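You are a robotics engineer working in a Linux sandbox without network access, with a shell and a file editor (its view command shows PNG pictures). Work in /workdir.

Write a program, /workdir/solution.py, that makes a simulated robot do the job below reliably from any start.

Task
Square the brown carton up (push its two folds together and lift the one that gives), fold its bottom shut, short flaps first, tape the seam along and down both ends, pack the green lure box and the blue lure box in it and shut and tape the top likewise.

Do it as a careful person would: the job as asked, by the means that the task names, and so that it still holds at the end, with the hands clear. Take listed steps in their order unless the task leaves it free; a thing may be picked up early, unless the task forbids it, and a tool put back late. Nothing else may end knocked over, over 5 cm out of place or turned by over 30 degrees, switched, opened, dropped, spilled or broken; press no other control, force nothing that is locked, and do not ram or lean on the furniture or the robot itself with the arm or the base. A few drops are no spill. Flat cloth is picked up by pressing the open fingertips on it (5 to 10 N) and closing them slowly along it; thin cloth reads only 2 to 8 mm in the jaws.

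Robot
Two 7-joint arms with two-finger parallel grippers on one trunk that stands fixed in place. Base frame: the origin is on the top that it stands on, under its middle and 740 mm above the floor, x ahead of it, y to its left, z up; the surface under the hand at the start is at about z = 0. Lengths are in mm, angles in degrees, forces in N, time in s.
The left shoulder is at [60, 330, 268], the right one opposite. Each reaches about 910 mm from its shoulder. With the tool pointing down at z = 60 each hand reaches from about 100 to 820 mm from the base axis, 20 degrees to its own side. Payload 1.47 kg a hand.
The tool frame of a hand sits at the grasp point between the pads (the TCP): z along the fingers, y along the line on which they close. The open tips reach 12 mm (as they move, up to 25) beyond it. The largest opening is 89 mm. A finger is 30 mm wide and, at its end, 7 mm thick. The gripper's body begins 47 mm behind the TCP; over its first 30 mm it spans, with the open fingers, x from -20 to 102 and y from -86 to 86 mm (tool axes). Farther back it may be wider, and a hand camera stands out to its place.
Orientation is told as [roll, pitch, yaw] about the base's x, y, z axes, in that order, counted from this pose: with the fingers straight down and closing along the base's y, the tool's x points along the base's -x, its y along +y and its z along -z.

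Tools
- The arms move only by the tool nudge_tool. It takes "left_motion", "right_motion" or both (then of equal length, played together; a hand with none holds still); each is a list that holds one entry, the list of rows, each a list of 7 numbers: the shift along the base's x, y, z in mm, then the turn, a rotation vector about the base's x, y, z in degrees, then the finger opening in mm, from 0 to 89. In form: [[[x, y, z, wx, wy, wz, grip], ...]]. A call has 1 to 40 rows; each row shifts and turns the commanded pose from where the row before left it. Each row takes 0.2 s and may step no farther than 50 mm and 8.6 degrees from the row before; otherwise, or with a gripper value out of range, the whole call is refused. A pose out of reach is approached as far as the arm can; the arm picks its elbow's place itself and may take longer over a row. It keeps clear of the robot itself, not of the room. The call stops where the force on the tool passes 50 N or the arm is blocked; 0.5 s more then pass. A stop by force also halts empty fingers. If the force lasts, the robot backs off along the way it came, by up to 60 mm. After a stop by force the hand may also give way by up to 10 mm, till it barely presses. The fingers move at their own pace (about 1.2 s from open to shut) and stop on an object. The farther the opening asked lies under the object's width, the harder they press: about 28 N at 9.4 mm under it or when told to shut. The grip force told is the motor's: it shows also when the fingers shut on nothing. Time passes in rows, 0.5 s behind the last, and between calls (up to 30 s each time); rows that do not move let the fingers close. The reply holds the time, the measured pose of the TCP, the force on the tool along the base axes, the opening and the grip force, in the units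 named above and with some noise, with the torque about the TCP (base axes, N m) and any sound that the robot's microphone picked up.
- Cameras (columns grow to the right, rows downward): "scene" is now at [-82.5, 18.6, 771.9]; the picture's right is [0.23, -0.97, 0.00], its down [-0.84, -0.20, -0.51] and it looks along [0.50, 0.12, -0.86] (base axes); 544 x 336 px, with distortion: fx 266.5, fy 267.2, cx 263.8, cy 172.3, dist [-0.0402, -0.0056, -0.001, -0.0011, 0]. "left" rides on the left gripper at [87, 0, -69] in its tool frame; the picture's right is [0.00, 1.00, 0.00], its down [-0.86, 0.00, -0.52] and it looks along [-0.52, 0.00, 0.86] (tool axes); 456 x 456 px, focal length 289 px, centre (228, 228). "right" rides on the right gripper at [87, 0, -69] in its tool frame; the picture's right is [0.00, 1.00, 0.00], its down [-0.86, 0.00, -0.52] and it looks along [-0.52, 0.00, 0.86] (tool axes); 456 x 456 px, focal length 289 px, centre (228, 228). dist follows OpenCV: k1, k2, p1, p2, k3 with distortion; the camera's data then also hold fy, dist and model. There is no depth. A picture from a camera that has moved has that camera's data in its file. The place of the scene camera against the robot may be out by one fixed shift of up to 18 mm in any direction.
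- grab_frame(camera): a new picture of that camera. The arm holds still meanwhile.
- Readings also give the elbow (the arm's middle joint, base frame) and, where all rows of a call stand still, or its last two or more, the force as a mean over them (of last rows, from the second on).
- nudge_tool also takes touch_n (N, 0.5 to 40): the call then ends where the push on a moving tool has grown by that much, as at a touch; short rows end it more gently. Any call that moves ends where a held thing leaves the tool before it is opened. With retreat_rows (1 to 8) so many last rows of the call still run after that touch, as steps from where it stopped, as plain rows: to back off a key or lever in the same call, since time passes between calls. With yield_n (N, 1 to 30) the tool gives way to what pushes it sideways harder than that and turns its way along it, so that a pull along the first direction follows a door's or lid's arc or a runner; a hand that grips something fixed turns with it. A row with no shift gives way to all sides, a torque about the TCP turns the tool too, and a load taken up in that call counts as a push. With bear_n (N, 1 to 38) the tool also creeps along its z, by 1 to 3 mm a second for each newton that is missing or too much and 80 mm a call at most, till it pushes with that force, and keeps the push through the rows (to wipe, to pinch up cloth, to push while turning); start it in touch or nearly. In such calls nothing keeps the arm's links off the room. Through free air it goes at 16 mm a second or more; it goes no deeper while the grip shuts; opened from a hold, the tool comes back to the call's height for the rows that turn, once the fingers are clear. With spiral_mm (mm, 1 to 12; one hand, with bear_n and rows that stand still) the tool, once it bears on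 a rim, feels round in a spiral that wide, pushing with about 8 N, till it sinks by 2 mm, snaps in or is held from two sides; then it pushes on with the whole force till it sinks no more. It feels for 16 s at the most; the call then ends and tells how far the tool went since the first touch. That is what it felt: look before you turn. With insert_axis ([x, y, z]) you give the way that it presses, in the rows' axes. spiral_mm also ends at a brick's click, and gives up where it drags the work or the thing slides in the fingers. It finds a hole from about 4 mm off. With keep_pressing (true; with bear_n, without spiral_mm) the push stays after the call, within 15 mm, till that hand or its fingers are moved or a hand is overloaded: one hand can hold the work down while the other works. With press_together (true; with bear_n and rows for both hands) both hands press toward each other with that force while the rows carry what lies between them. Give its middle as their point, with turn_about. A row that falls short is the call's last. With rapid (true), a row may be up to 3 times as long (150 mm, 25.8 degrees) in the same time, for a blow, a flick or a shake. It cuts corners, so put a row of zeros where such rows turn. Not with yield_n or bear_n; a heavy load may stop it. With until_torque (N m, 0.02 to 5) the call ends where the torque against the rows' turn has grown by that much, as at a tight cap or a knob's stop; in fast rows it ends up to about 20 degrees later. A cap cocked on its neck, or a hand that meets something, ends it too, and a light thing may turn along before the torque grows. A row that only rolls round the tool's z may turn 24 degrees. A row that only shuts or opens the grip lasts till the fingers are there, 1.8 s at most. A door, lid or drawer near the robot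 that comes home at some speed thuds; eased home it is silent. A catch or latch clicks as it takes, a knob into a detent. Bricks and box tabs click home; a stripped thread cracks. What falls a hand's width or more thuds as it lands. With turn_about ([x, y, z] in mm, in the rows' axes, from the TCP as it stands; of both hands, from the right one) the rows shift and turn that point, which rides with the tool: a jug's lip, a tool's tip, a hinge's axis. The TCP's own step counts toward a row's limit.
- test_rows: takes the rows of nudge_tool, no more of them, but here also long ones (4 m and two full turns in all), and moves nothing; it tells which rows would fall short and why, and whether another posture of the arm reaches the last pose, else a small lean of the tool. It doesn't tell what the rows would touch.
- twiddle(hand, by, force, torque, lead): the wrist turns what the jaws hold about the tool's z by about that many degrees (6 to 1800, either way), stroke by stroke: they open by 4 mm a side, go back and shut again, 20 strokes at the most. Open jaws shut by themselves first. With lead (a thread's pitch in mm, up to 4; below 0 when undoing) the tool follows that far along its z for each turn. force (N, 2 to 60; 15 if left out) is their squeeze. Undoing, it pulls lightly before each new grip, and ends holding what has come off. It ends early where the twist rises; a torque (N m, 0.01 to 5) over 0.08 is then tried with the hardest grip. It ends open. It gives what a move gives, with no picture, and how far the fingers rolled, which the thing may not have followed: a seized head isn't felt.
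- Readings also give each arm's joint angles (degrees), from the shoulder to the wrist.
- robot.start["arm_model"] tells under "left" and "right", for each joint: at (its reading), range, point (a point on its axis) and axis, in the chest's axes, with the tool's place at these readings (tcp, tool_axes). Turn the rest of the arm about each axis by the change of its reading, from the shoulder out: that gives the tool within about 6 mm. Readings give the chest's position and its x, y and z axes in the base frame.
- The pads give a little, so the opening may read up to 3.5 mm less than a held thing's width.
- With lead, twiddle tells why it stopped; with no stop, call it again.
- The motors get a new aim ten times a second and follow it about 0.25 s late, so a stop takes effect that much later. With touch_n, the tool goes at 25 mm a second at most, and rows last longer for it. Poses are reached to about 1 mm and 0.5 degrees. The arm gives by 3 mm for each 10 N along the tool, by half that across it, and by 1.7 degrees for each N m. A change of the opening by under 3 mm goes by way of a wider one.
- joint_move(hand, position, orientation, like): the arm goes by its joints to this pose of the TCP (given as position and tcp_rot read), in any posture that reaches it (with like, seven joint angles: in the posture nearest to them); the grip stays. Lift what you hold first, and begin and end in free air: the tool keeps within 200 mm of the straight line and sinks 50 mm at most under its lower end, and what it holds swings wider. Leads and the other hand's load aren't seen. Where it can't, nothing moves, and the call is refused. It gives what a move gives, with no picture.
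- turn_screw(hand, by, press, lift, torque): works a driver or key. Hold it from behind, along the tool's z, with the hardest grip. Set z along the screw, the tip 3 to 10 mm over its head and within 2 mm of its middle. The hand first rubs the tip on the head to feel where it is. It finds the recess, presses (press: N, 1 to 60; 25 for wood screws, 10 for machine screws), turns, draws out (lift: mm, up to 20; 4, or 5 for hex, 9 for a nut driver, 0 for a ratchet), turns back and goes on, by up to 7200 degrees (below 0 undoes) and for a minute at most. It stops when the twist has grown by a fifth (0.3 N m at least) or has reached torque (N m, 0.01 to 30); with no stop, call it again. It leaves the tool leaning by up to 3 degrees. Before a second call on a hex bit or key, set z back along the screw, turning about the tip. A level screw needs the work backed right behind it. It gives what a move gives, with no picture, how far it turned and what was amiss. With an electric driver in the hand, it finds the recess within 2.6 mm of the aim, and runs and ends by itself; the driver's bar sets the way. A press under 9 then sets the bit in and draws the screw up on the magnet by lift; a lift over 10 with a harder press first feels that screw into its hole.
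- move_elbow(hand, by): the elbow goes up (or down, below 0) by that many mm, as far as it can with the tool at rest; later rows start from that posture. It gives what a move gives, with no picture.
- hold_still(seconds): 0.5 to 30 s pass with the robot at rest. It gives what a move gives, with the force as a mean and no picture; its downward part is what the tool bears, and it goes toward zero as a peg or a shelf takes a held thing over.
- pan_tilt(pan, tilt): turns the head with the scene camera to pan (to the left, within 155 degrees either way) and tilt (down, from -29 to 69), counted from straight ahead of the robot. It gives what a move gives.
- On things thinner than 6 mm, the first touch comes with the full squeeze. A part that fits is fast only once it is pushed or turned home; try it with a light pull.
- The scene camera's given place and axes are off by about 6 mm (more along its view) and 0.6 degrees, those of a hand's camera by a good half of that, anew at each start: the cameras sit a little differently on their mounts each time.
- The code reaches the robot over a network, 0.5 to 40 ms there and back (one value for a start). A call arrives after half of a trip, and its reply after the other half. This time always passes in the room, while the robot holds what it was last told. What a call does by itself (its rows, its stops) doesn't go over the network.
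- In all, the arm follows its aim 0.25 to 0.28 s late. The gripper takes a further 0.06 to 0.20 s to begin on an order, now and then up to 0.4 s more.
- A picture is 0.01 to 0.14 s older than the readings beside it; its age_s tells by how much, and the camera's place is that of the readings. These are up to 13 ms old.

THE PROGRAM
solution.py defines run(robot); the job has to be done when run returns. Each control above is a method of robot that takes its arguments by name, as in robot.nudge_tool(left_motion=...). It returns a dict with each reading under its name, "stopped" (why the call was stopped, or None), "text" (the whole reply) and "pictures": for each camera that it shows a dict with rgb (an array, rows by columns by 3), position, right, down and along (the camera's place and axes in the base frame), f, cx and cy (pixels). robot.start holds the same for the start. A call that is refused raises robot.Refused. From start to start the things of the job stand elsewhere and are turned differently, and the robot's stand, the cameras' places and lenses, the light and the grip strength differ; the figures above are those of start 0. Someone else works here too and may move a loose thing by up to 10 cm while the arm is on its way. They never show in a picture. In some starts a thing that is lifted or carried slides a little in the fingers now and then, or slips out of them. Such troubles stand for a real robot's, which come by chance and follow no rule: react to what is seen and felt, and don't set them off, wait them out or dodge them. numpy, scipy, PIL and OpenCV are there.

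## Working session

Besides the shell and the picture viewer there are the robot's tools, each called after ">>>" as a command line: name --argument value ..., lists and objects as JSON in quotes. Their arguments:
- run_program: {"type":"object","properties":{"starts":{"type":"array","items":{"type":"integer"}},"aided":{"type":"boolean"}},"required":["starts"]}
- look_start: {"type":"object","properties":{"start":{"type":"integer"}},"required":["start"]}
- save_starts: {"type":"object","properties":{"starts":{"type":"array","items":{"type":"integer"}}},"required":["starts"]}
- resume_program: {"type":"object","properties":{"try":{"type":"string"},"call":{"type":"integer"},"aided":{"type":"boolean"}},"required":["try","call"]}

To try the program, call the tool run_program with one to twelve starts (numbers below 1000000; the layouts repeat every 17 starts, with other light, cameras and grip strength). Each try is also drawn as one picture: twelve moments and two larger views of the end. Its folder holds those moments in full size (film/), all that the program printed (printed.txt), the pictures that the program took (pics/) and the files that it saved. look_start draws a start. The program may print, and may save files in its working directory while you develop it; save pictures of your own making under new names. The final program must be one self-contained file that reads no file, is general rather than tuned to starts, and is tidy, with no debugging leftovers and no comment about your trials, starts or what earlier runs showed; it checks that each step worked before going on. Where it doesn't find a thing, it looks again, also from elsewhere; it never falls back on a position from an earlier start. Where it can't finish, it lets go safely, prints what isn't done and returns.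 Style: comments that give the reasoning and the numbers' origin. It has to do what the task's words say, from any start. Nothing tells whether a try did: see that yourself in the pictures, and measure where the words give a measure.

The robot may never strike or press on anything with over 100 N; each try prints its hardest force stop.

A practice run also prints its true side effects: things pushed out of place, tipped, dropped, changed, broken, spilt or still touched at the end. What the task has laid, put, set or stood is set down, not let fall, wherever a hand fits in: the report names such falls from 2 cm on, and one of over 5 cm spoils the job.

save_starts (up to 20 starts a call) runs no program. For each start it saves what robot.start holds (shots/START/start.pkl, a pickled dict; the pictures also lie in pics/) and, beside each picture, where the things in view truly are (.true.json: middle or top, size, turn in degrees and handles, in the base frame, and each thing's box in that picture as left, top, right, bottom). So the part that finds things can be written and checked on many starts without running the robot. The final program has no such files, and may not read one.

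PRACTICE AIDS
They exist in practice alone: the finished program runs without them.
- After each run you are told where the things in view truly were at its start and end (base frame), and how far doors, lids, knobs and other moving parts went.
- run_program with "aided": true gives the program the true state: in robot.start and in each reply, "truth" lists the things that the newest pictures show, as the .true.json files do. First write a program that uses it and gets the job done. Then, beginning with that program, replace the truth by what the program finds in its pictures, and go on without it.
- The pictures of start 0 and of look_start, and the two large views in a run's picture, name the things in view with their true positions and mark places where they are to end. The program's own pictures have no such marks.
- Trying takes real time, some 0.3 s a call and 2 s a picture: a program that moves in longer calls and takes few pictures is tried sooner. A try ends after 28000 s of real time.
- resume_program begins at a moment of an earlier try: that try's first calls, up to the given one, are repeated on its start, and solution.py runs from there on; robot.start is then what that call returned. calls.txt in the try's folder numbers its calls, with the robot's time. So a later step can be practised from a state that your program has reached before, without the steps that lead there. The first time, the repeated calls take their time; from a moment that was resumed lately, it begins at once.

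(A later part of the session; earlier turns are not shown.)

>>> run_program --starts '[166,167,168,169,170,171,172,173,174,175,176,177]'

```text
start 166: the program ran to its end; ended at 835 s after 479 calls; force stops 0; side effects: none; picture: runs/105_start166/film.png
truly, at the start (base frame, mm): green lure box middle [299.0, 163.0, 16.0], turned 111.0 degrees; brown carton inside top [121.0, -77.0, 79.0], turned -73.0 degrees; blue lure box middle [111.0, 149.0, 16.0], turned -171.0 degrees; brown carton back top flap middle [279.0, -184.0, 11.0], turned to 0.0 degrees (shut 90.0, open 0.0); carton leaflet middle [583.0, -216.0, 133.0], turned -82.0 degrees; red sock middle [437.0, 313.0, 22.0]; brown carton front top flap middle [234.0, -41.0, 2.0], turned to 0.0 degrees (shut 90.0, open 0.0); brown carton left top flap middle [220.0, -9.0, 8.0], turned to 0.0 degrees (shut 90.0, open 0.0); brown carton back wall middle [202.0, -209.0, 11.0], turned to 178.0 degrees (shut 90.0, open 0.0); yellow wiping cloth middle [581.0, 126.0, 22.0]; blue wiping cloth middle [624.0, 268.0, 21.0]; brown carton left wall middle [146.0, -32.0, 8.0], turned to 2.0 degrees (shut 90.0, open 0.0); washing basket middle [622.0, 214.0, 25.0], turned -90.0 degrees; brown carton back bottom flap middle [124.0, -233.0, 11.0], turned to 0.0 degrees (shut 90.0, open 0.0); brown carton front bottom flap middle [79.0, -90.0, 2.0], turned to 0.0 degrees (shut 90.0, open 0.0); brown carton left bottom flap middle [72.0, -55.0, 8.0], turned to 0.0 degrees (shut 90.0, open 0.0)
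truly, at the end (base frame, mm): brown carton middle [380.0, -25.0, 45.0], turned -89.0 degrees; blue lure box middle [307.0, -20.0, 55.0], turned -58.0 degrees; red tape gun middle [209.0, -563.0, 29.0], turned 34.0 degrees; red sock middle [437.0, 313.0, 22.0]; red sock middle [420.0, -720.0, 24.0]; carton leaflet middle [583.0, -216.0, 133.0], turned -82.0 degrees; teal t-shirt middle [626.0, -630.0, 39.0]
truly, parts that move: brown carton back top flap turns from 90 (shut) to 0 (open) degrees: 0 at the start, 0 to 90.3 on the way, 90 at the end; brown carton front top flap turns from 90 (shut) to 0 (open) degrees: 0 at the start, -1.7 to 90.3 on the way, 90 at the end; brown carton left top flap turns from 90 (shut) to 0 (open) degrees: 0 at the start, 0 to 94.6 on the way, 89.7 at the end; brown carton back wall turns from 90 (shut) to 0 (open) degrees: 178 at the start, 49.9 to 178 on the way, 90.9 at the end; brown carton left wall turns from 90 (shut) to 0 (open) degrees: 2 at the start, 2 to 130.1 on the way, 89.1 at the end; brown carton back bottom flap turns from 90 (shut) to 0 (open) degrees: 0 at the start, -1.3 to 90.3 on the way, 90 at the end; brown carton front bottom flap turns from 90 (shut) to 0 (open) degrees: 0 at the start, 0 to 90.3 on the way, 90 at the end; brown carton left bottom flap turns from 90 (shut) to 0 (open) degrees: 0 at the start, -5.9 to 145.6 on the way, 89.7 at the end
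The carton is packed and taped.

start 167: the program ran to its end; ended at 802 s after 463 calls; force stops 0; side effects: none; picture: runs/105_start167/film.png
truly, at the start (base frame, mm): green lure box middle [220.0, 101.0, 16.0], turned -159.0 degrees; brown carton inside top [92.0, -118.0, 79.0], turned -103.0 degrees; blue lure box middle [291.0, 314.0, 16.0], turned -31.0 degrees; carton leaflet middle [589.0, -160.0, 133.0], turned -94.0 degrees; yellow wiping cloth middle [581.0, 176.0, 22.0]; red sock middle [437.0, 363.0, 22.0]; washing basket middle [622.0, 264.0, 25.0], turned -90.0 degrees; blue wiping cloth middle [624.0, 318.0, 21.0]; brown carton left top flap middle [211.0, -110.0, 8.0], turned to 0.0 degrees (shut 90.0, open 0.0); brown carton front top flap middle [207.0, -145.0, 2.0], turned to 0.0 degrees (shut 90.0, open 0.0); brown carton back top flap middle [174.0, -291.0, 11.0], turned to 0.0 degrees (shut 90.0, open 0.0); brown carton left wall middle [136.0, -92.0, 8.0], turned to 2.0 degrees (shut 90.0, open 0.0); brown carton back wall middle [95.0, -273.0, 11.0], turned to 178.0 degrees (shut 90.0, open 0.0); brown carton left bottom flap middle [60.0, -75.0, 8.0], turned to 0.0 degrees (shut 90.0, open 0.0)
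truly, at the end (base frame, mm): brown carton middle [376.0, -30.0, 45.0], turned -90.0 degrees; blue lure box middle [300.0, -35.0, 55.0], turned -61.0 degrees; red tape gun middle [200.0, -487.0, 29.0], turned -13.0 degrees; red sock middle [437.0, 363.0, 22.0]; red sock middle [420.0, -670.0, 24.0]; teal t-shirt middle [626.0, -580.0, 39.0]; shirt basket middle [622.0, -576.0, 35.0], turned -90.0 degrees
truly, parts that move: brown carton left top flap turns from 90 (shut) to 0 (open) degrees: 0 at the start, 0 to 95.4 on the way, 89.7 at the end; brown carton front top flap turns from 90 (shut) to 0 (open) degrees: 0 at the start, -1.7 to 90.3 on the way, 90 at the end; brown carton back top flap turns from 90 (shut) to 0 (open) degrees: 0 at the start, 0 to 90.3 on the way, 90 at the end; brown carton left wall turns from 90 (shut) to 0 (open) degrees: 2 at the start, 2 to 129.6 on the way, 89.2 at the end; brown carton back wall turns from 90 (shut) to 0 (open) degrees: 178 at the start, 50.4 to 178 on the way, 90.8 at the end; brown carton left bottom flap turns from 90 (shut) to 0 (open) degrees: 0 at the start, -5.9 to 147.4 on the way, 89.7 at the end; brown carton front bottom flap turns from 90 (shut) to 0 (open) degrees: 0 at the start, -1.5 to 90.3 on the way, 90 at the end; brown carton back bottom flap turns from 90 (shut) to 0 (open) degrees: 0 at the start, -1.5 to 90.3 on the way, 90 at the end
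The carton is packed and taped.

start 168: the program ran to its end; ended at 895 s after 521 calls; force stops 0; side effects: none; picture: runs/105_start168/film.png
truly, at the start (base frame, mm): green lure box middle [254.0, 130.0, 16.0], turned 178.0 degrees; brown carton inside top [122.0, -149.0, 79.0], turned -98.0 degrees; blue lure box middle [240.0, 268.0, 16.0], turned 136.0 degrees; carton leaflet middle [610.0, -163.0, 133.0], turned -94.0 degrees; yellow wiping cloth middle [581.0, 176.0, 22.0]; brown carton left top flap middle [240.0, -131.0, 8.0], turned to 0.0 degrees (shut 90.0, open 0.0); brown carton front top flap middle [239.0, -167.0, 2.0], turned to 0.0 degrees (shut 90.0, open 0.0); red sock middle [437.0, 363.0, 22.0]; washing basket middle [622.0, 264.0, 25.0], turned -90.0 degrees; brown carton back top flap middle [217.0, -315.0, 11.0], turned to 0.0 degrees (shut 90.0, open 0.0); blue wiping cloth middle [623.0, 319.0, 21.0]; brown carton left wall middle [164.0, -120.0, 8.0], turned to 2.0 degrees (shut 90.0, open 0.0); brown carton back wall middle [136.0, -303.0, 11.0], turned to 178.0 degrees (shut 90.0, open 0.0); brown carton left bottom flap middle [87.0, -109.0, 8.0], turned to 0.0 degrees (shut 90.0, open 0.0); brown carton front bottom flap middle [78.0, -143.0, 2.0], turned to 0.0 degrees (shut 90.0, open 0.0)
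truly, at the end (base frame, mm): brown carton middle [374.0, -25.0, 45.0], turned -88.0 degrees; green lure box middle [296.0, -35.0, 23.0], turned -59.0 degrees; blue lure box middle [297.0, -38.0, 55.0], turned 122.0 degrees; red tape gun middle [190.0, -528.0, 29.0], turned 20.0 degrees; red sock middle [437.0, 363.0, 22.0]; red sock middle [421.0, -670.0, 24.0]; teal t-shirt middle [626.0, -579.0, 39.0]; shirt basket middle [622.0, -576.0, 35.0], turned -90.0 degrees
truly, parts that move: brown carton left top flap turns from 90 (shut) to 0 (open) degrees: 0 at the start, 0 to 97.4 on the way, 89.7 at the end; brown carton front top flap turns from 90 (shut) to 0 (open) degrees: 0 at the start, -1.4 to 90.3 on the way, 90 at the end; brown carton back top flap turns from 90 (shut) to 0 (open) degrees: 0 at the start, 0 to 90.3 on the way, 90 at the end; brown carton left wall turns from 90 (shut) to 0 (open) degrees: 2 at the start, 2 to 129.3 on the way, 89.5 at the end; brown carton back wall turns from 90 (shut) to 0 (open) degrees: 178 at the start, 50.7 to 178 on the way, 90.5 at the end; brown carton left bottom flap turns from 90 (shut) to 0 (open) degrees: 0 at the start, -6.3 to 145.6 on the way, 89.7 at the end; brown carton front bottom flap turns from 90 (shut) to 0 (open) degrees: 0 at the start, 0 to 90.3 on the way, 90 at the end; brown carton back bottom flap turns from 90 (shut) to 0 (open) degrees: 0 at the start, 0 to 90.3 on the way, 90 at the end
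Could not tape the top: stopped (right hand): the held thing left the tool; the commanded pose is now the measured one.
The carton is packed and taped.

start 169: the program ran to its end; ended at 791 s after 448 calls; force stops 0; side effects: none; picture: runs/105_start169/film.png
truly, at the start (base frame, mm): green lure box middle [129.0, 113.0, 16.0], turned -36.0 degrees; brown carton inside top [117.0, -91.0, 79.0], turned -107.0 degrees; blue lure box middle [299.0, 316.0, 16.0], turned -98.0 degrees; carton leaflet middle [556.0, -166.0, 133.0], turned -92.0 degrees; brown carton left top flap middle [237.0, -92.0, 8.0], turned to 0.0 degrees (shut 90.0, open 0.0); red sock middle [437.0, 363.0, 22.0]; yellow wiping cloth middle [581.0, 176.0, 22.0]; brown carton front top flap middle [230.0, -126.0, 2.0], turned to 0.0 degrees (shut 90.0, open 0.0); brown carton left wall middle [163.0, -69.0, 8.0], turned to 2.0 degrees (shut 90.0, open 0.0); washing basket middle [622.0, 264.0, 25.0], turned -90.0 degrees; blue wiping cloth middle [624.0, 318.0, 21.0]; brown carton back top flap middle [186.0, -270.0, 11.0], turned to 0.0 degrees (shut 90.0, open 0.0); brown carton left bottom flap middle [89.0, -46.0, 8.0], turned to 0.0 degrees (shut 90.0, open 0.0); brown carton front bottom flap middle [75.0, -78.0, 2.0], turned to 0.0 degrees (shut 90.0, open 0.0); brown carton back wall middle [108.0, -245.0, 11.0], turned to 178.0 degrees (shut 90.0, open 0.0)
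truly, at the end (base frame, mm): brown carton middle [381.0, -29.0, 45.0], turned -89.0 degrees; green lure box middle [305.0, -40.0, 23.0], turned -58.0 degrees; blue lure box middle [305.0, -25.0, 55.0], turned -59.0 degrees; red tape gun middle [188.0, -504.0, 29.0], turned 12.0 degrees; red sock middle [437.0, 363.0, 22.0]; red sock middle [420.0, -670.0, 24.0]; teal t-shirt middle [626.0, -580.0, 39.0]; shirt basket middle [622.0, -576.0, 35.0], turned -90.0 degrees
truly, parts that move: brown carton left top flap turns from 90 (shut) to 0 (open) degrees: 0 at the start, 0 to 95.3 on the way, 89.7 at the end; brown carton front top flap turns from 90 (shut) to 0 (open) degrees: 0 at the start, -1.8 to 90.3 on the way, 90 at the end; brown carton left wall turns from 90 (shut) to 0 (open) degrees: 2 at the start, 2 to 130 on the way, 89.1 at the end; brown carton back top flap turns from 90 (shut) to 0 (open) degrees: 0 at the start, 0 to 90.3 on the way, 90 at the end; brown carton left bottom flap turns from 90 (shut) to 0 (open) degrees: 0 at the start, -5.7 to 146.1 on the way, 89.7 at the end; brown carton front bottom flap turns from 90 (shut) to 0 (open) degrees: 0 at the start, 0 to 90.3 on the way, 90 at the end; brown carton back wall turns from 90 (shut) to 0 (open) degrees: 178 at the start, 50 to 178 on the way, 90.9 at the end; brown carton right top flap turns from 90 (shut) to 0 (open) degrees: -0 at the start, -0 to 92.5 on the way, 89.7 at the end
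The carton is packed and taped.

start 170: the program ran to its end; ended at 891 s after 511 calls; force stops 0; side effects: none; picture: runs/105_start170/film.png
truly, at the start (base frame, mm): green lure box middle [296.0, 145.0, 16.0], turned 12.0 degrees; brown carton inside top [203.0, -73.0, 79.0], turned -3.0 degrees; blue lure box middle [223.0, 287.0, 16.0], turned 149.0 degrees; carton leaflet middle [585.0, -163.0, 133.0], turned -86.0 degrees; red sock middle [437.0, 363.0, 22.0]; teal t-shirt middle [626.0, -580.0, 39.0]; shirt basket middle [622.0, -576.0, 35.0], turned -90.0 degrees; brown carton back bottom flap middle [350.0, -125.0, 11.0], turned to 0.0 degrees (shut 90.0, open 0.0); yellow wiping cloth middle [581.0, 176.0, 22.0]; brown carton back top flap middle [358.0, 38.0, 11.0], turned to 0.0 degrees (shut 90.0, open 0.0); blue wiping cloth middle [624.0, 318.0, 21.0]; washing basket middle [622.0, 264.0, 25.0], turned -90.0 degrees; brown carton back wall middle [354.0, -43.0, 11.0], turned to 178.0 degrees (shut 90.0, open 0.0); red sock middle [420.0, -670.0, 24.0]; brown carton front top flap middle [209.0, 45.0, 2.0], turned to 0.0 degrees (shut 90.0, open 0.0); red tape gun middle [189.0, -512.0, 29.0], turned 12.0 degrees
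truly, at the end (base frame, mm): brown carton middle [380.0, -30.0, 45.0], turned -90.0 degrees; green lure box middle [306.0, -25.0, 23.0], turned -60.0 degrees; blue lure box middle [299.0, -26.0, 55.0], turned 120.0 degrees; red tape gun middle [191.0, -516.0, 29.0], turned 10.0 degrees; red sock middle [437.0, 363.0, 22.0]; red sock middle [420.0, -670.0, 24.0]; teal t-shirt middle [626.0, -580.0, 39.0]; shirt basket middle [622.0, -576.0, 35.0], turned -90.0 degrees
truly, parts that move: brown carton back bottom flap turns from 90 (shut) to 0 (open) degrees: 0 at the start, 0 to 90.3 on the way, 90 at the end; brown carton back top flap turns from 90 (shut) to 0 (open) degrees: 0 at the start, -0.6 to 90.3 on the way, 90 at the end; brown carton back wall turns from 90 (shut) to 0 (open) degrees: 178 at the start, 49.7 to 178 on the way, 90.4 at the end; brown carton front top flap turns from 90 (shut) to 0 (open) degrees: 0 at the start, -1.8 to 90.3 on the way, 90 at the end; brown carton front bottom flap turns from 90 (shut) to 0 (open) degrees: 0 at the start, 0 to 90.3 on the way, 90 at the end; brown carton left bottom flap turns from 90 (shut) to 0 (open) degrees: 0 at the start, -5.6 to 146.3 on the way, 89.7 at the end; brown carton left wall turns from 90 (shut) to 0 (open) degrees: 2 at the start, 2 to 130.3 on the way, 89.6 at the end; brown carton right bottom flap turns from 90 (shut) to 0 (open) degrees: -0 at the start, -0.2 to 147.9 on the way, 89.7 at the end
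Could not tape the bottom: the right hand has no free way.
The carton is packed and taped.

start 171: the program ran to its end; ended at 897 s after 513 calls; force stops 0; side effects: none; picture: runs/105_start171/film.png
truly, at the start (base frame, mm): green lure box middle [79.0, 181.0, 16.0], turned 120.0 degrees; brown carton inside top [190.0, -74.0, 79.0], turned -63.0 degrees; blue lure box middle [270.0, 210.0, 16.0], turned -160.0 degrees; carton leaflet middle [570.0, -136.0, 133.0], turned -88.0 degrees; red sock middle [437.0, 363.0, 22.0]; teal t-shirt middle [626.0, -580.0, 39.0]; shirt basket middle [622.0, -576.0, 35.0], turned -90.0 degrees; yellow wiping cloth middle [581.0, 176.0, 22.0]; blue wiping cloth middle [624.0, 318.0, 21.0]; washing basket middle [622.0, 264.0, 25.0], turned -90.0 degrees; brown carton back top flap middle [364.0, -153.0, 11.0], turned to 0.0 degrees (shut 90.0, open 0.0); brown carton left top flap middle [276.0, 10.0, 8.0], turned to 0.0 degrees (shut 90.0, open 0.0); brown carton front top flap middle [295.0, -19.0, 2.0], turned to 0.0 degrees (shut 90.0, open 0.0); brown carton back wall middle [292.0, -190.0, 11.0], turned to 178.0 degrees (shut 90.0, open 0.0)
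truly, at the end (base frame, mm): brown carton middle [377.0, -31.0, 45.0], turned -89.0 degrees; green lure box middle [306.0, -29.0, 23.0], turned 120.0 degrees; blue lure box middle [302.0, -36.0, 55.0], turned 121.0 degrees; red tape gun middle [214.0, -526.0, 29.0], turned 12.0 degrees; red sock middle [437.0, 363.0, 22.0]; red sock middle [420.0, -670.0, 24.0]; teal t-shirt middle [626.0, -580.0, 39.0]; shirt basket middle [622.0, -576.0, 35.0], turned -90.0 degrees
truly, parts that move: brown carton back top flap turns from 90 (shut) to 0 (open) degrees: 0 at the start, 0 to 90.3 on the way, 90 at the end; brown carton left top flap turns from 90 (shut) to 0 (open) degrees: 0 at the start, 0 to 95.5 on the way, 89.7 at the end; brown carton front top flap turns from 90 (shut) to 0 (open) degrees: 0 at the start, -2.3 to 90.3 on the way, 90 at the end; brown carton back wall turns from 90 (shut) to 0 (open) degrees: 178 at the start, 48.9 to 178 on the way, 90.2 at the end; brown carton back bottom flap turns from 90 (shut) to 0 (open) degrees: 0 at the start, -1.2 to 90.3 on the way, 90 at the end; brown carton front bottom flap turns from 90 (shut) to 0 (open) degrees: 0 at the start, 0 to 90.3 on the way, 90 at the end; brown carton left wall turns from 90 (shut) to 0 (open) degrees: 2 at the start, 2 to 131.1 on the way, 89.8 at the end; brown carton left bottom flap turns from 90 (shut) to 0 (open) degrees: 0 at the start, -5.8 to 146.6 on the way, 89.7 at the end
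Could not turn the carton over: the hands have no hold on the carton.
The carton is packed and taped.

start 172: the program ran to its end; ended at 814 s after 460 calls; force stops 0; side effects: none; picture: runs/105_start172/film.png
truly, at the start (base frame, mm): green lure box middle [273.0, 93.0, 16.0], turned -157.0 degrees; brown carton inside top [87.0, -77.0, 79.0], turned -90.0 degrees; blue lure box middle [276.0, 251.0, 16.0], turned -31.0 degrees; carton leaflet middle [620.0, -151.0, 133.0], turned -90.0 degrees; yellow wiping cloth middle [581.0, 176.0, 22.0]; red sock middle [437.0, 363.0, 22.0]; washing basket middle [622.0, 264.0, 25.0], turned -90.0 degrees; blue wiping cloth middle [623.0, 319.0, 21.0]; brown carton left top flap middle [202.0, -42.0, 8.0], turned to 0.0 degrees (shut 90.0, open 0.0); brown carton front top flap middle [206.0, -77.0, 2.0], turned to 0.0 degrees (shut 90.0, open 0.0); brown carton back top flap middle [206.0, -227.0, 11.0], turned to 0.0 degrees (shut 90.0, open 0.0)
truly, at the end (base frame, mm): brown carton middle [378.0, -28.0, 45.0], turned -90.0 degrees; green lure box middle [296.0, -14.0, 23.0], turned 121.0 degrees; blue lure box middle [298.0, -33.0, 55.0], turned -59.0 degrees; red sock middle [437.0, 363.0, 22.0]; red tape gun middle [175.0, -514.0, 29.0], turned 7.0 degrees; red sock middle [421.0, -670.0, 24.0]; teal t-shirt middle [626.0, -579.0, 39.0]; shirt basket middle [622.0, -576.0, 35.0], turned -90.0 degrees
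truly, parts that move: brown carton left top flap turns from 90 (shut) to 0 (open) degrees: 0 at the start, 0 to 96.8 on the way, 89.7 at the end; brown carton front top flap turns from 90 (shut) to 0 (open) degrees: 0 at the start, -1.5 to 90.3 on the way, 90 at the end; brown carton back top flap turns from 90 (shut) to 0 (open) degrees: 0 at the start, -0.2 to 90.3 on the way, 90 at the end; brown carton back wall turns from 90 (shut) to 0 (open) degrees: 178 at the start, 49.2 to 178 on the way, 90.7 at the end; brown carton back bottom flap turns from 90 (shut) to 0 (open) degrees: 0 at the start, 0 to 90.3 on the way, 90 at the end; brown carton left wall turns from 90 (shut) to 0 (open) degrees: 2 at the start, 2 to 130.8 on the way, 89.3 at the end; brown carton front bottom flap turns from 90 (shut) to 0 (open) degrees: 0 at the start, 0 to 90.3 on the way, 90 at the end; brown carton right top flap turns from 90 (shut) to 0 (open) degrees: -0 at the start, -0 to 94.7 on the way, 89.7 at the end
Could not tape the bottom: stopped in row 9 (right hand): the held thing left the tool; the commanded pose is now the measured one.
The carton is packed and taped.

start 173: the program ran to its end; ended at 885 s after 511 calls; force stops 0; side effects: none; picture: runs/105_start173/film.png
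truly, at the start (base frame, mm): green lure box middle [201.0, 44.0, 16.0], turned -157.0 degrees; brown carton inside top [87.0, -140.0, 79.0], turned -102.0 degrees; blue lure box middle [188.0, 212.0, 16.0], turned 109.0 degrees; carton leaflet middle [550.0, -220.0, 133.0], turned -93.0 degrees; teal t-shirt middle [626.0, -629.0, 39.0]; red tape gun middle [239.0, -555.0, 29.0], turned 17.0 degrees; shirt basket middle [622.0, -626.0, 35.0], turned -90.0 degrees; yellow wiping cloth middle [581.0, 126.0, 22.0]; red sock middle [421.0, -720.0, 24.0]; red sock middle [437.0, 313.0, 22.0]; washing basket middle [622.0, 214.0, 25.0], turned -90.0 degrees; brown carton back top flap middle [172.0, -312.0, 11.0], turned to 0.0 degrees (shut 90.0, open 0.0); brown carton left top flap middle [206.0, -130.0, 8.0], turned to 0.0 degrees (shut 90.0, open 0.0); blue wiping cloth middle [623.0, 269.0, 21.0]
truly, at the end (base frame, mm): brown carton middle [377.0, -29.0, 45.0], turned -90.0 degrees; green lure box middle [300.0, -39.0, 23.0], turned 121.0 degrees; brown carton inside top [300.0, -30.0, 8.0], turned -90.0 degrees; red tape gun middle [240.0, -554.0, 29.0], turned 18.0 degrees; red sock middle [437.0, 313.0, 22.0]; red sock middle [421.0, -720.0, 24.0]; carton leaflet middle [550.0, -220.0, 133.0], turned -93.0 degrees; teal t-shirt middle [626.0, -629.0, 39.0]
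truly, parts that move: brown carton back top flap turns from 90 (shut) to 0 (open) degrees: 0 at the start, -0.1 to 90.3 on the way, 90 at the end; brown carton left top flap turns from 90 (shut) to 0 (open) degrees: 0 at the start, 0 to 95.9 on the way, 89.7 at the end; brown carton front top flap turns from 90 (shut) to 0 (open) degrees: 0 at the start, -1.8 to 90.3 on the way, 90 at the end; brown carton left wall turns from 90 (shut) to 0 (open) degrees: 2 at the start, 2 to 130.4 on the way, 88.4 at the end; brown carton left bottom flap turns from 90 (shut) to 0 (open) degrees: 0 at the start, -5.7 to 150.1 on the way, 89.7 at the end; brown carton front bottom flap turns from 90 (shut) to 0 (open) degrees: 0 at the start, 0 to 90.3 on the way, 90 at the end; brown carton back wall turns from 90 (shut) to 0 (open) degrees: 178 at the start, 49.6 to 178 on the way, 91.6 at the end; brown carton back bottom flap turns from 90 (shut) to 0 (open) degrees: 0 at the start, -0.7 to 90.3 on the way, 90 at the end
Could not fold the bottom: a hand has missed its flap.
The carton is packed and taped.

start 174: the program ran to its end; ended at 759 s after 434 calls; force stops 0; side effects: none; picture: runs/105_start174/film.png
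truly, at the start (base frame, mm): green lure box middle [215.0, 125.0, 16.0], turned -12.0 degrees; brown carton inside top [177.0, -76.0, 79.0], turned -80.0 degrees; blue lure box middle [106.0, 224.0, 16.0], turned 7.0 degrees; carton leaflet middle [551.0, -158.0, 133.0], turned -83.0 degrees; red sock middle [437.0, 363.0, 22.0]; brown carton back top flap middle [319.0, -203.0, 11.0], turned to 0.0 degrees (shut 90.0, open 0.0); brown carton front top flap middle [294.0, -56.0, 2.0], turned to 0.0 degrees (shut 90.0, open 0.0); yellow wiping cloth middle [581.0, 176.0, 22.0]; brown carton left top flap middle [284.0, -22.0, 8.0], turned to 0.0 degrees (shut 90.0, open 0.0); brown carton back wall middle [239.0, -217.0, 11.0], turned to 178.0 degrees (shut 90.0, open 0.0); washing basket middle [622.0, 264.0, 25.0], turned -90.0 degrees; blue wiping cloth middle [623.0, 319.0, 21.0]; brown carton left wall middle [208.0, -35.0, 8.0], turned to 2.0 degrees (shut 90.0, open 0.0); brown carton back bottom flap middle [159.0, -231.0, 11.0], turned to 0.0 degrees (shut 90.0, open 0.0); brown carton front bottom flap middle [133.0, -83.0, 2.0], turned to 0.0 degrees (shut 90.0, open 0.0); brown carton left bottom flap middle [131.0, -48.0, 8.0], turned to 0.0 degrees (shut 90.0, open 0.0)
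truly, at the end (base frame, mm): brown carton middle [379.0, -30.0, 45.0], turned -90.0 degrees; blue lure box middle [303.0, -39.0, 55.0], turned -60.0 degrees; red tape gun middle [221.0, -500.0, 29.0], turned 16.0 degrees; red sock middle [437.0, 363.0, 22.0]; red sock middle [421.0, -670.0, 24.0]; teal t-shirt middle [626.0, -579.0, 39.0]; shirt basket middle [622.0, -576.0, 35.0], turned -90.0 degrees
truly, parts that move: brown carton back top flap turns from 90 (shut) to 0 (open) degrees: 0 at the start, -0.1 to 90.3 on the way, 90 at the end; brown carton front top flap turns from 90 (shut) to 0 (open) degrees: 0 at the start, -2.5 to 90.3 on the way, 90 at the end; brown carton left top flap turns from 90 (shut) to 0 (open) degrees: 0 at the start, 0 to 95.3 on the way, 89.7 at the end; brown carton back wall turns from 90 (shut) to 0 (open) degrees: 178 at the start, 49.7 to 178 on the way, 91.1 at the end; brown carton left wall turns from 90 (shut) to 0 (open) degrees: 2 at the start, 2 to 130.3 on the way, 88.9 at the end; brown carton back bottom flap turns from 90 (shut) to 0 (open) degrees: 0 at the start, -1.1 to 90.3 on the way, 90 at the end; brown carton front bottom flap turns from 90 (shut) to 0 (open) degrees: 0 at the start, 0 to 90.3 on the way, 90 at the end; brown carton left bottom flap turns from 90 (shut) to 0 (open) degrees: 0 at the start, -6 to 146.1 on the way, 89.7 at the end
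The carton is packed and taped.

start 175: the program ran to its end; ended at 814 s after 463 calls; force stops 0; side effects: none; picture: runs/105_start175/film.png
truly, at the start (base frame, mm): green lure box middle [280.0, 98.0, 16.0], turned 86.0 degrees; brown carton inside top [87.0, -77.0, 79.0], turned -90.0 degrees; blue lure box middle [240.0, 286.0, 16.0], turned -128.0 degrees; carton leaflet middle [620.0, -151.0, 133.0], turned -90.0 degrees; red sock middle [437.0, 363.0, 22.0]; blue wiping cloth middle [623.0, 319.0, 21.0]; yellow wiping cloth middle [581.0, 176.0, 22.0]; washing basket middle [622.0, 264.0, 25.0], turned -90.0 degrees; brown carton front top flap middle [206.0, -77.0, 2.0], turned to 0.0 degrees (shut 90.0, open 0.0); brown carton left top flap middle [202.0, -42.0, 8.0], turned to 0.0 degrees (shut 90.0, open 0.0); brown carton back top flap middle [206.0, -227.0, 11.0], turned to 0.0 degrees (shut 90.0, open 0.0); brown carton left wall middle [125.0, -42.0, 8.0], turned to 2.0 degrees (shut 90.0, open 0.0); brown carton back wall middle [125.0, -227.0, 11.0], turned to 178.0 degrees (shut 90.0, open 0.0)
truly, at the end (base frame, mm): green lure box middle [302.0, -41.0, 23.0], turned 120.0 degrees; brown carton inside top [302.0, -31.0, 8.0], turned -91.0 degrees; red tape gun middle [177.0, -490.0, 29.0], turned 10.0 degrees; red sock middle [437.0, 363.0, 22.0]; red sock middle [421.0, -670.0, 24.0]; teal t-shirt middle [626.0, -579.0, 39.0]; shirt basket middle [622.0, -576.0, 35.0], turned -90.0 degrees
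truly, parts that move: brown carton front top flap turns from 90 (shut) to 0 (open) degrees: 0 at the start, -1.1 to 90.3 on the way, 89.8 at the end; brown carton left top flap turns from 90 (shut) to 0 (open) degrees: 0 at the start, 0 to 96.3 on the way, 89.7 at the end; brown carton back top flap turns from 90 (shut) to 0 (open) degrees: 0 at the start, -0.1 to 90.3 on the way, 89.9 at the end; brown carton left wall turns from 90 (shut) to 0 (open) degrees: 2 at the start, 2 to 131.2 on the way, 89.6 at the end; brown carton back wall turns from 90 (shut) to 0 (open) degrees: 178 at the start, 48.8 to 178 on the way, 90.4 at the end; brown carton right top flap turns from 90 (shut) to 0 (open) degrees: -0 at the start, -0 to 93.5 on the way, 89.7 at the end; brown carton left bottom flap turns from 90 (shut) to 0 (open) degrees: 0 at the start, -5.9 to 145.4 on the way, 89.7 at the end; brown carton front bottom flap turns from 90 (shut) to 0 (open) degrees: 0 at the start, 0 to 90.3 on the way, 90 at the end
Could not tape the top: what the right hand held has slipped out.
The carton is packed and taped.

start 176: the program ran to its end; ended at 792 s after 450 calls; force stops 0; side effects: none; picture: runs/105_start176/film.png
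truly, at the start (base frame, mm): green lure box middle [229.0, 78.0, 16.0], turned -177.0 degrees; brown carton inside top [194.0, -87.0, 79.0], turned -88.0 degrees; blue lure box middle [218.0, 293.0, 16.0], turned -147.0 degrees; carton leaflet middle [576.0, -156.0, 133.0], turned -81.0 degrees; brown carton left top flap middle [307.0, -47.0, 8.0], turned to 0.0 degrees (shut 90.0, open 0.0); brown carton front top flap middle [312.0, -82.0, 2.0], turned to 0.0 degrees (shut 90.0, open 0.0); red sock middle [437.0, 363.0, 22.0]; yellow wiping cloth middle [581.0, 176.0, 22.0]; brown carton left wall middle [229.0, -51.0, 8.0], turned to 2.0 degrees (shut 90.0, open 0.0); brown carton back top flap middle [318.0, -232.0, 11.0], turned to 0.0 degrees (shut 90.0, open 0.0); brown carton back wall middle [237.0, -235.0, 11.0], turned to 178.0 degrees (shut 90.0, open 0.0); washing basket middle [622.0, 264.0, 25.0], turned -90.0 degrees; blue wiping cloth middle [623.0, 319.0, 21.0]; brown carton left bottom flap middle [152.0, -54.0, 8.0], turned to 0.0 degrees (shut 90.0, open 0.0); brown carton front bottom flap middle [149.0, -89.0, 2.0], turned to 0.0 degrees (shut 90.0, open 0.0); brown carton back bottom flap middle [156.0, -239.0, 11.0], turned to 0.0 degrees (shut 90.0, open 0.0)
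truly, at the end (base frame, mm): brown carton middle [379.0, -29.0, 45.0], turned -90.0 degrees; green lure box middle [308.0, -42.0, 23.0], turned 120.0 degrees; brown carton inside top [302.0, -29.0, 8.0], turned -90.0 degrees; red tape gun middle [184.0, -485.0, 29.0], turned -13.0 degrees; red sock middle [437.0, 363.0, 22.0]; red sock middle [421.0, -670.0, 24.0]; teal t-shirt middle [626.0, -579.0, 39.0]; shirt basket middle [622.0, -576.0, 35.0], turned -90.0 degrees
truly, parts that move: brown carton left top flap turns from 90 (shut) to 0 (open) degrees: 0 at the start, -0.4 to 95.8 on the way, 89.7 at the end; brown carton front top flap turns from 90 (shut) to 0 (open) degrees: 0 at the start, -1.5 to 90.3 on the way, 90 at the end; brown carton left wall turns from 90 (shut) to 0 (open) degrees: 2 at the start, 2 to 129.9 on the way, 89.2 at the end; brown carton back top flap turns from 90 (shut) to 0 (open) degrees: 0 at the start, 0 to 90.3 on the way, 90 at the end; brown carton back wall turns from 90 (shut) to 0 (open) degrees: 178 at the start, 50.1 to 178 on the way, 90.8 at the end; brown carton left bottom flap turns from 90 (shut) to 0 (open) degrees: 0 at the start, -6 to 145.9 on the way, 89.7 at the end; brown carton front bottom flap turns from 90 (shut) to 0 (open) degrees: 0 at the start, 0 to 90.3 on the way, 90 at the end; brown carton back bottom flap turns from 90 (shut) to 0 (open) degrees: 0 at the start, -1.2 to 90.3 on the way, 90 at the end
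The carton is packed and taped.

start 177: the program ran to its end; ended at 772 s after 441 calls; force stops 0; side effects: none; picture: runs/105_start177/film.png
truly, at the start (base frame, mm): green lure box middle [192.0, 120.0, 16.0], turned 162.0 degrees; brown carton inside top [113.0, -149.0, 79.0], turned -72.0 degrees; blue lure box middle [249.0, 267.0, 16.0], turned 92.0 degrees; yellow wiping cloth middle [581.0, 176.0, 22.0]; carton leaflet middle [596.0, -173.0, 133.0], turned -96.0 degrees; red sock middle [437.0, 363.0, 22.0]; washing basket middle [622.0, 264.0, 25.0], turned -90.0 degrees; brown carton back top flap middle [272.0, -254.0, 11.0], turned to 0.0 degrees (shut 90.0, open 0.0); blue wiping cloth middle [623.0, 319.0, 21.0]; brown carton front top flap middle [225.0, -112.0, 2.0], turned to 0.0 degrees (shut 90.0, open 0.0); brown carton back wall middle [195.0, -280.0, 11.0], turned to 178.0 degrees (shut 90.0, open 0.0); brown carton left top flap middle [210.0, -80.0, 8.0], turned to 0.0 degrees (shut 90.0, open 0.0); red tape gun middle [275.0, -505.0, 29.0], turned 17.0 degrees; brown carton left wall middle [137.0, -104.0, 8.0], turned to 2.0 degrees (shut 90.0, open 0.0); brown carton back bottom flap middle [118.0, -305.0, 11.0], turned to 0.0 degrees (shut 90.0, open 0.0)
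truly, at the end (base frame, mm): brown carton middle [373.0, -26.0, 45.0], turned -89.0 degrees; green lure box middle [298.0, -25.0, 23.0], turned -59.0 degrees; brown carton inside top [296.0, -27.0, 8.0], turned -89.0 degrees; blue lure box middle [284.0, -4.0, 55.0], turned 120.0 degrees; red tape gun middle [275.0, -505.0, 29.0], turned 16.0 degrees; red sock middle [437.0, 363.0, 22.0]; red sock middle [421.0, -670.0, 24.0]; teal t-shirt middle [626.0, -579.0, 39.0]; shirt basket middle [622.0, -576.0, 35.0], turned -90.0 degrees
truly, parts that move: brown carton back top flap turns from 90 (shut) to 0 (open) degrees: 0 at the start, -1.5 to 90.3 on the way, 90 at the end; brown carton front top flap turns from 90 (shut) to 0 (open) degrees: 0 at the start, -1.5 to 90.3 on the way, 90 at the end; brown carton back wall turns from 90 (shut) to 0 (open) degrees: 178 at the start, 49 to 178 on the way, 90.7 at the end; brown carton left top flap turns from 90 (shut) to 0 (open) degrees: 0 at the start, -1.5 to 95 on the way, 89.7 at the end; brown carton left wall turns from 90 (shut) to 0 (open) degrees: 2 at the start, 2 to 131 on the way, 89.3 at the end; brown carton back bottom flap turns from 90 (shut) to 0 (open) degrees: 0 at the start, -1.3 to 90.3 on the way, 90 at the end; brown carton right top flap turns from 90 (shut) to 0 (open) degrees: -0 at the start, -0 to 92.7 on the way, 89.7 at the end; brown carton right wall turns from 90 (shut) to 0 (open) degrees: 2 at the start, 2 to 131 on the way, 89.3 at the end
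The carton is packed and taped.
```

```bash
cd /workdir/dev; python3 ends.py 105; cat ends.py
```

```text
import sys,glob,re
from PIL import Image,ImageDraw
ds=sorted(glob.glob(f'/workdir/runs/{sys.argv[1]}_start*'),key=lambda d:int(re.search(r'start(\d+)',d)[1]))
o=Image.new('RGB',(4*400,250*((len(ds)+3)//4)))
for i,d in enumerate(ds):
    f=sorted(glob.glob(d+'/pics/*_scene.png'))[-1]
    im=Image.open(f).convert('RGB').crop((110,40,510,290))
    ImageDraw.Draw(im).text((4,4),d.split('/')[-1],fill=(255,255,0))
    o.paste(im,(i%4*400,i//4*250))
o.save('/workdir/v/a.png')
```

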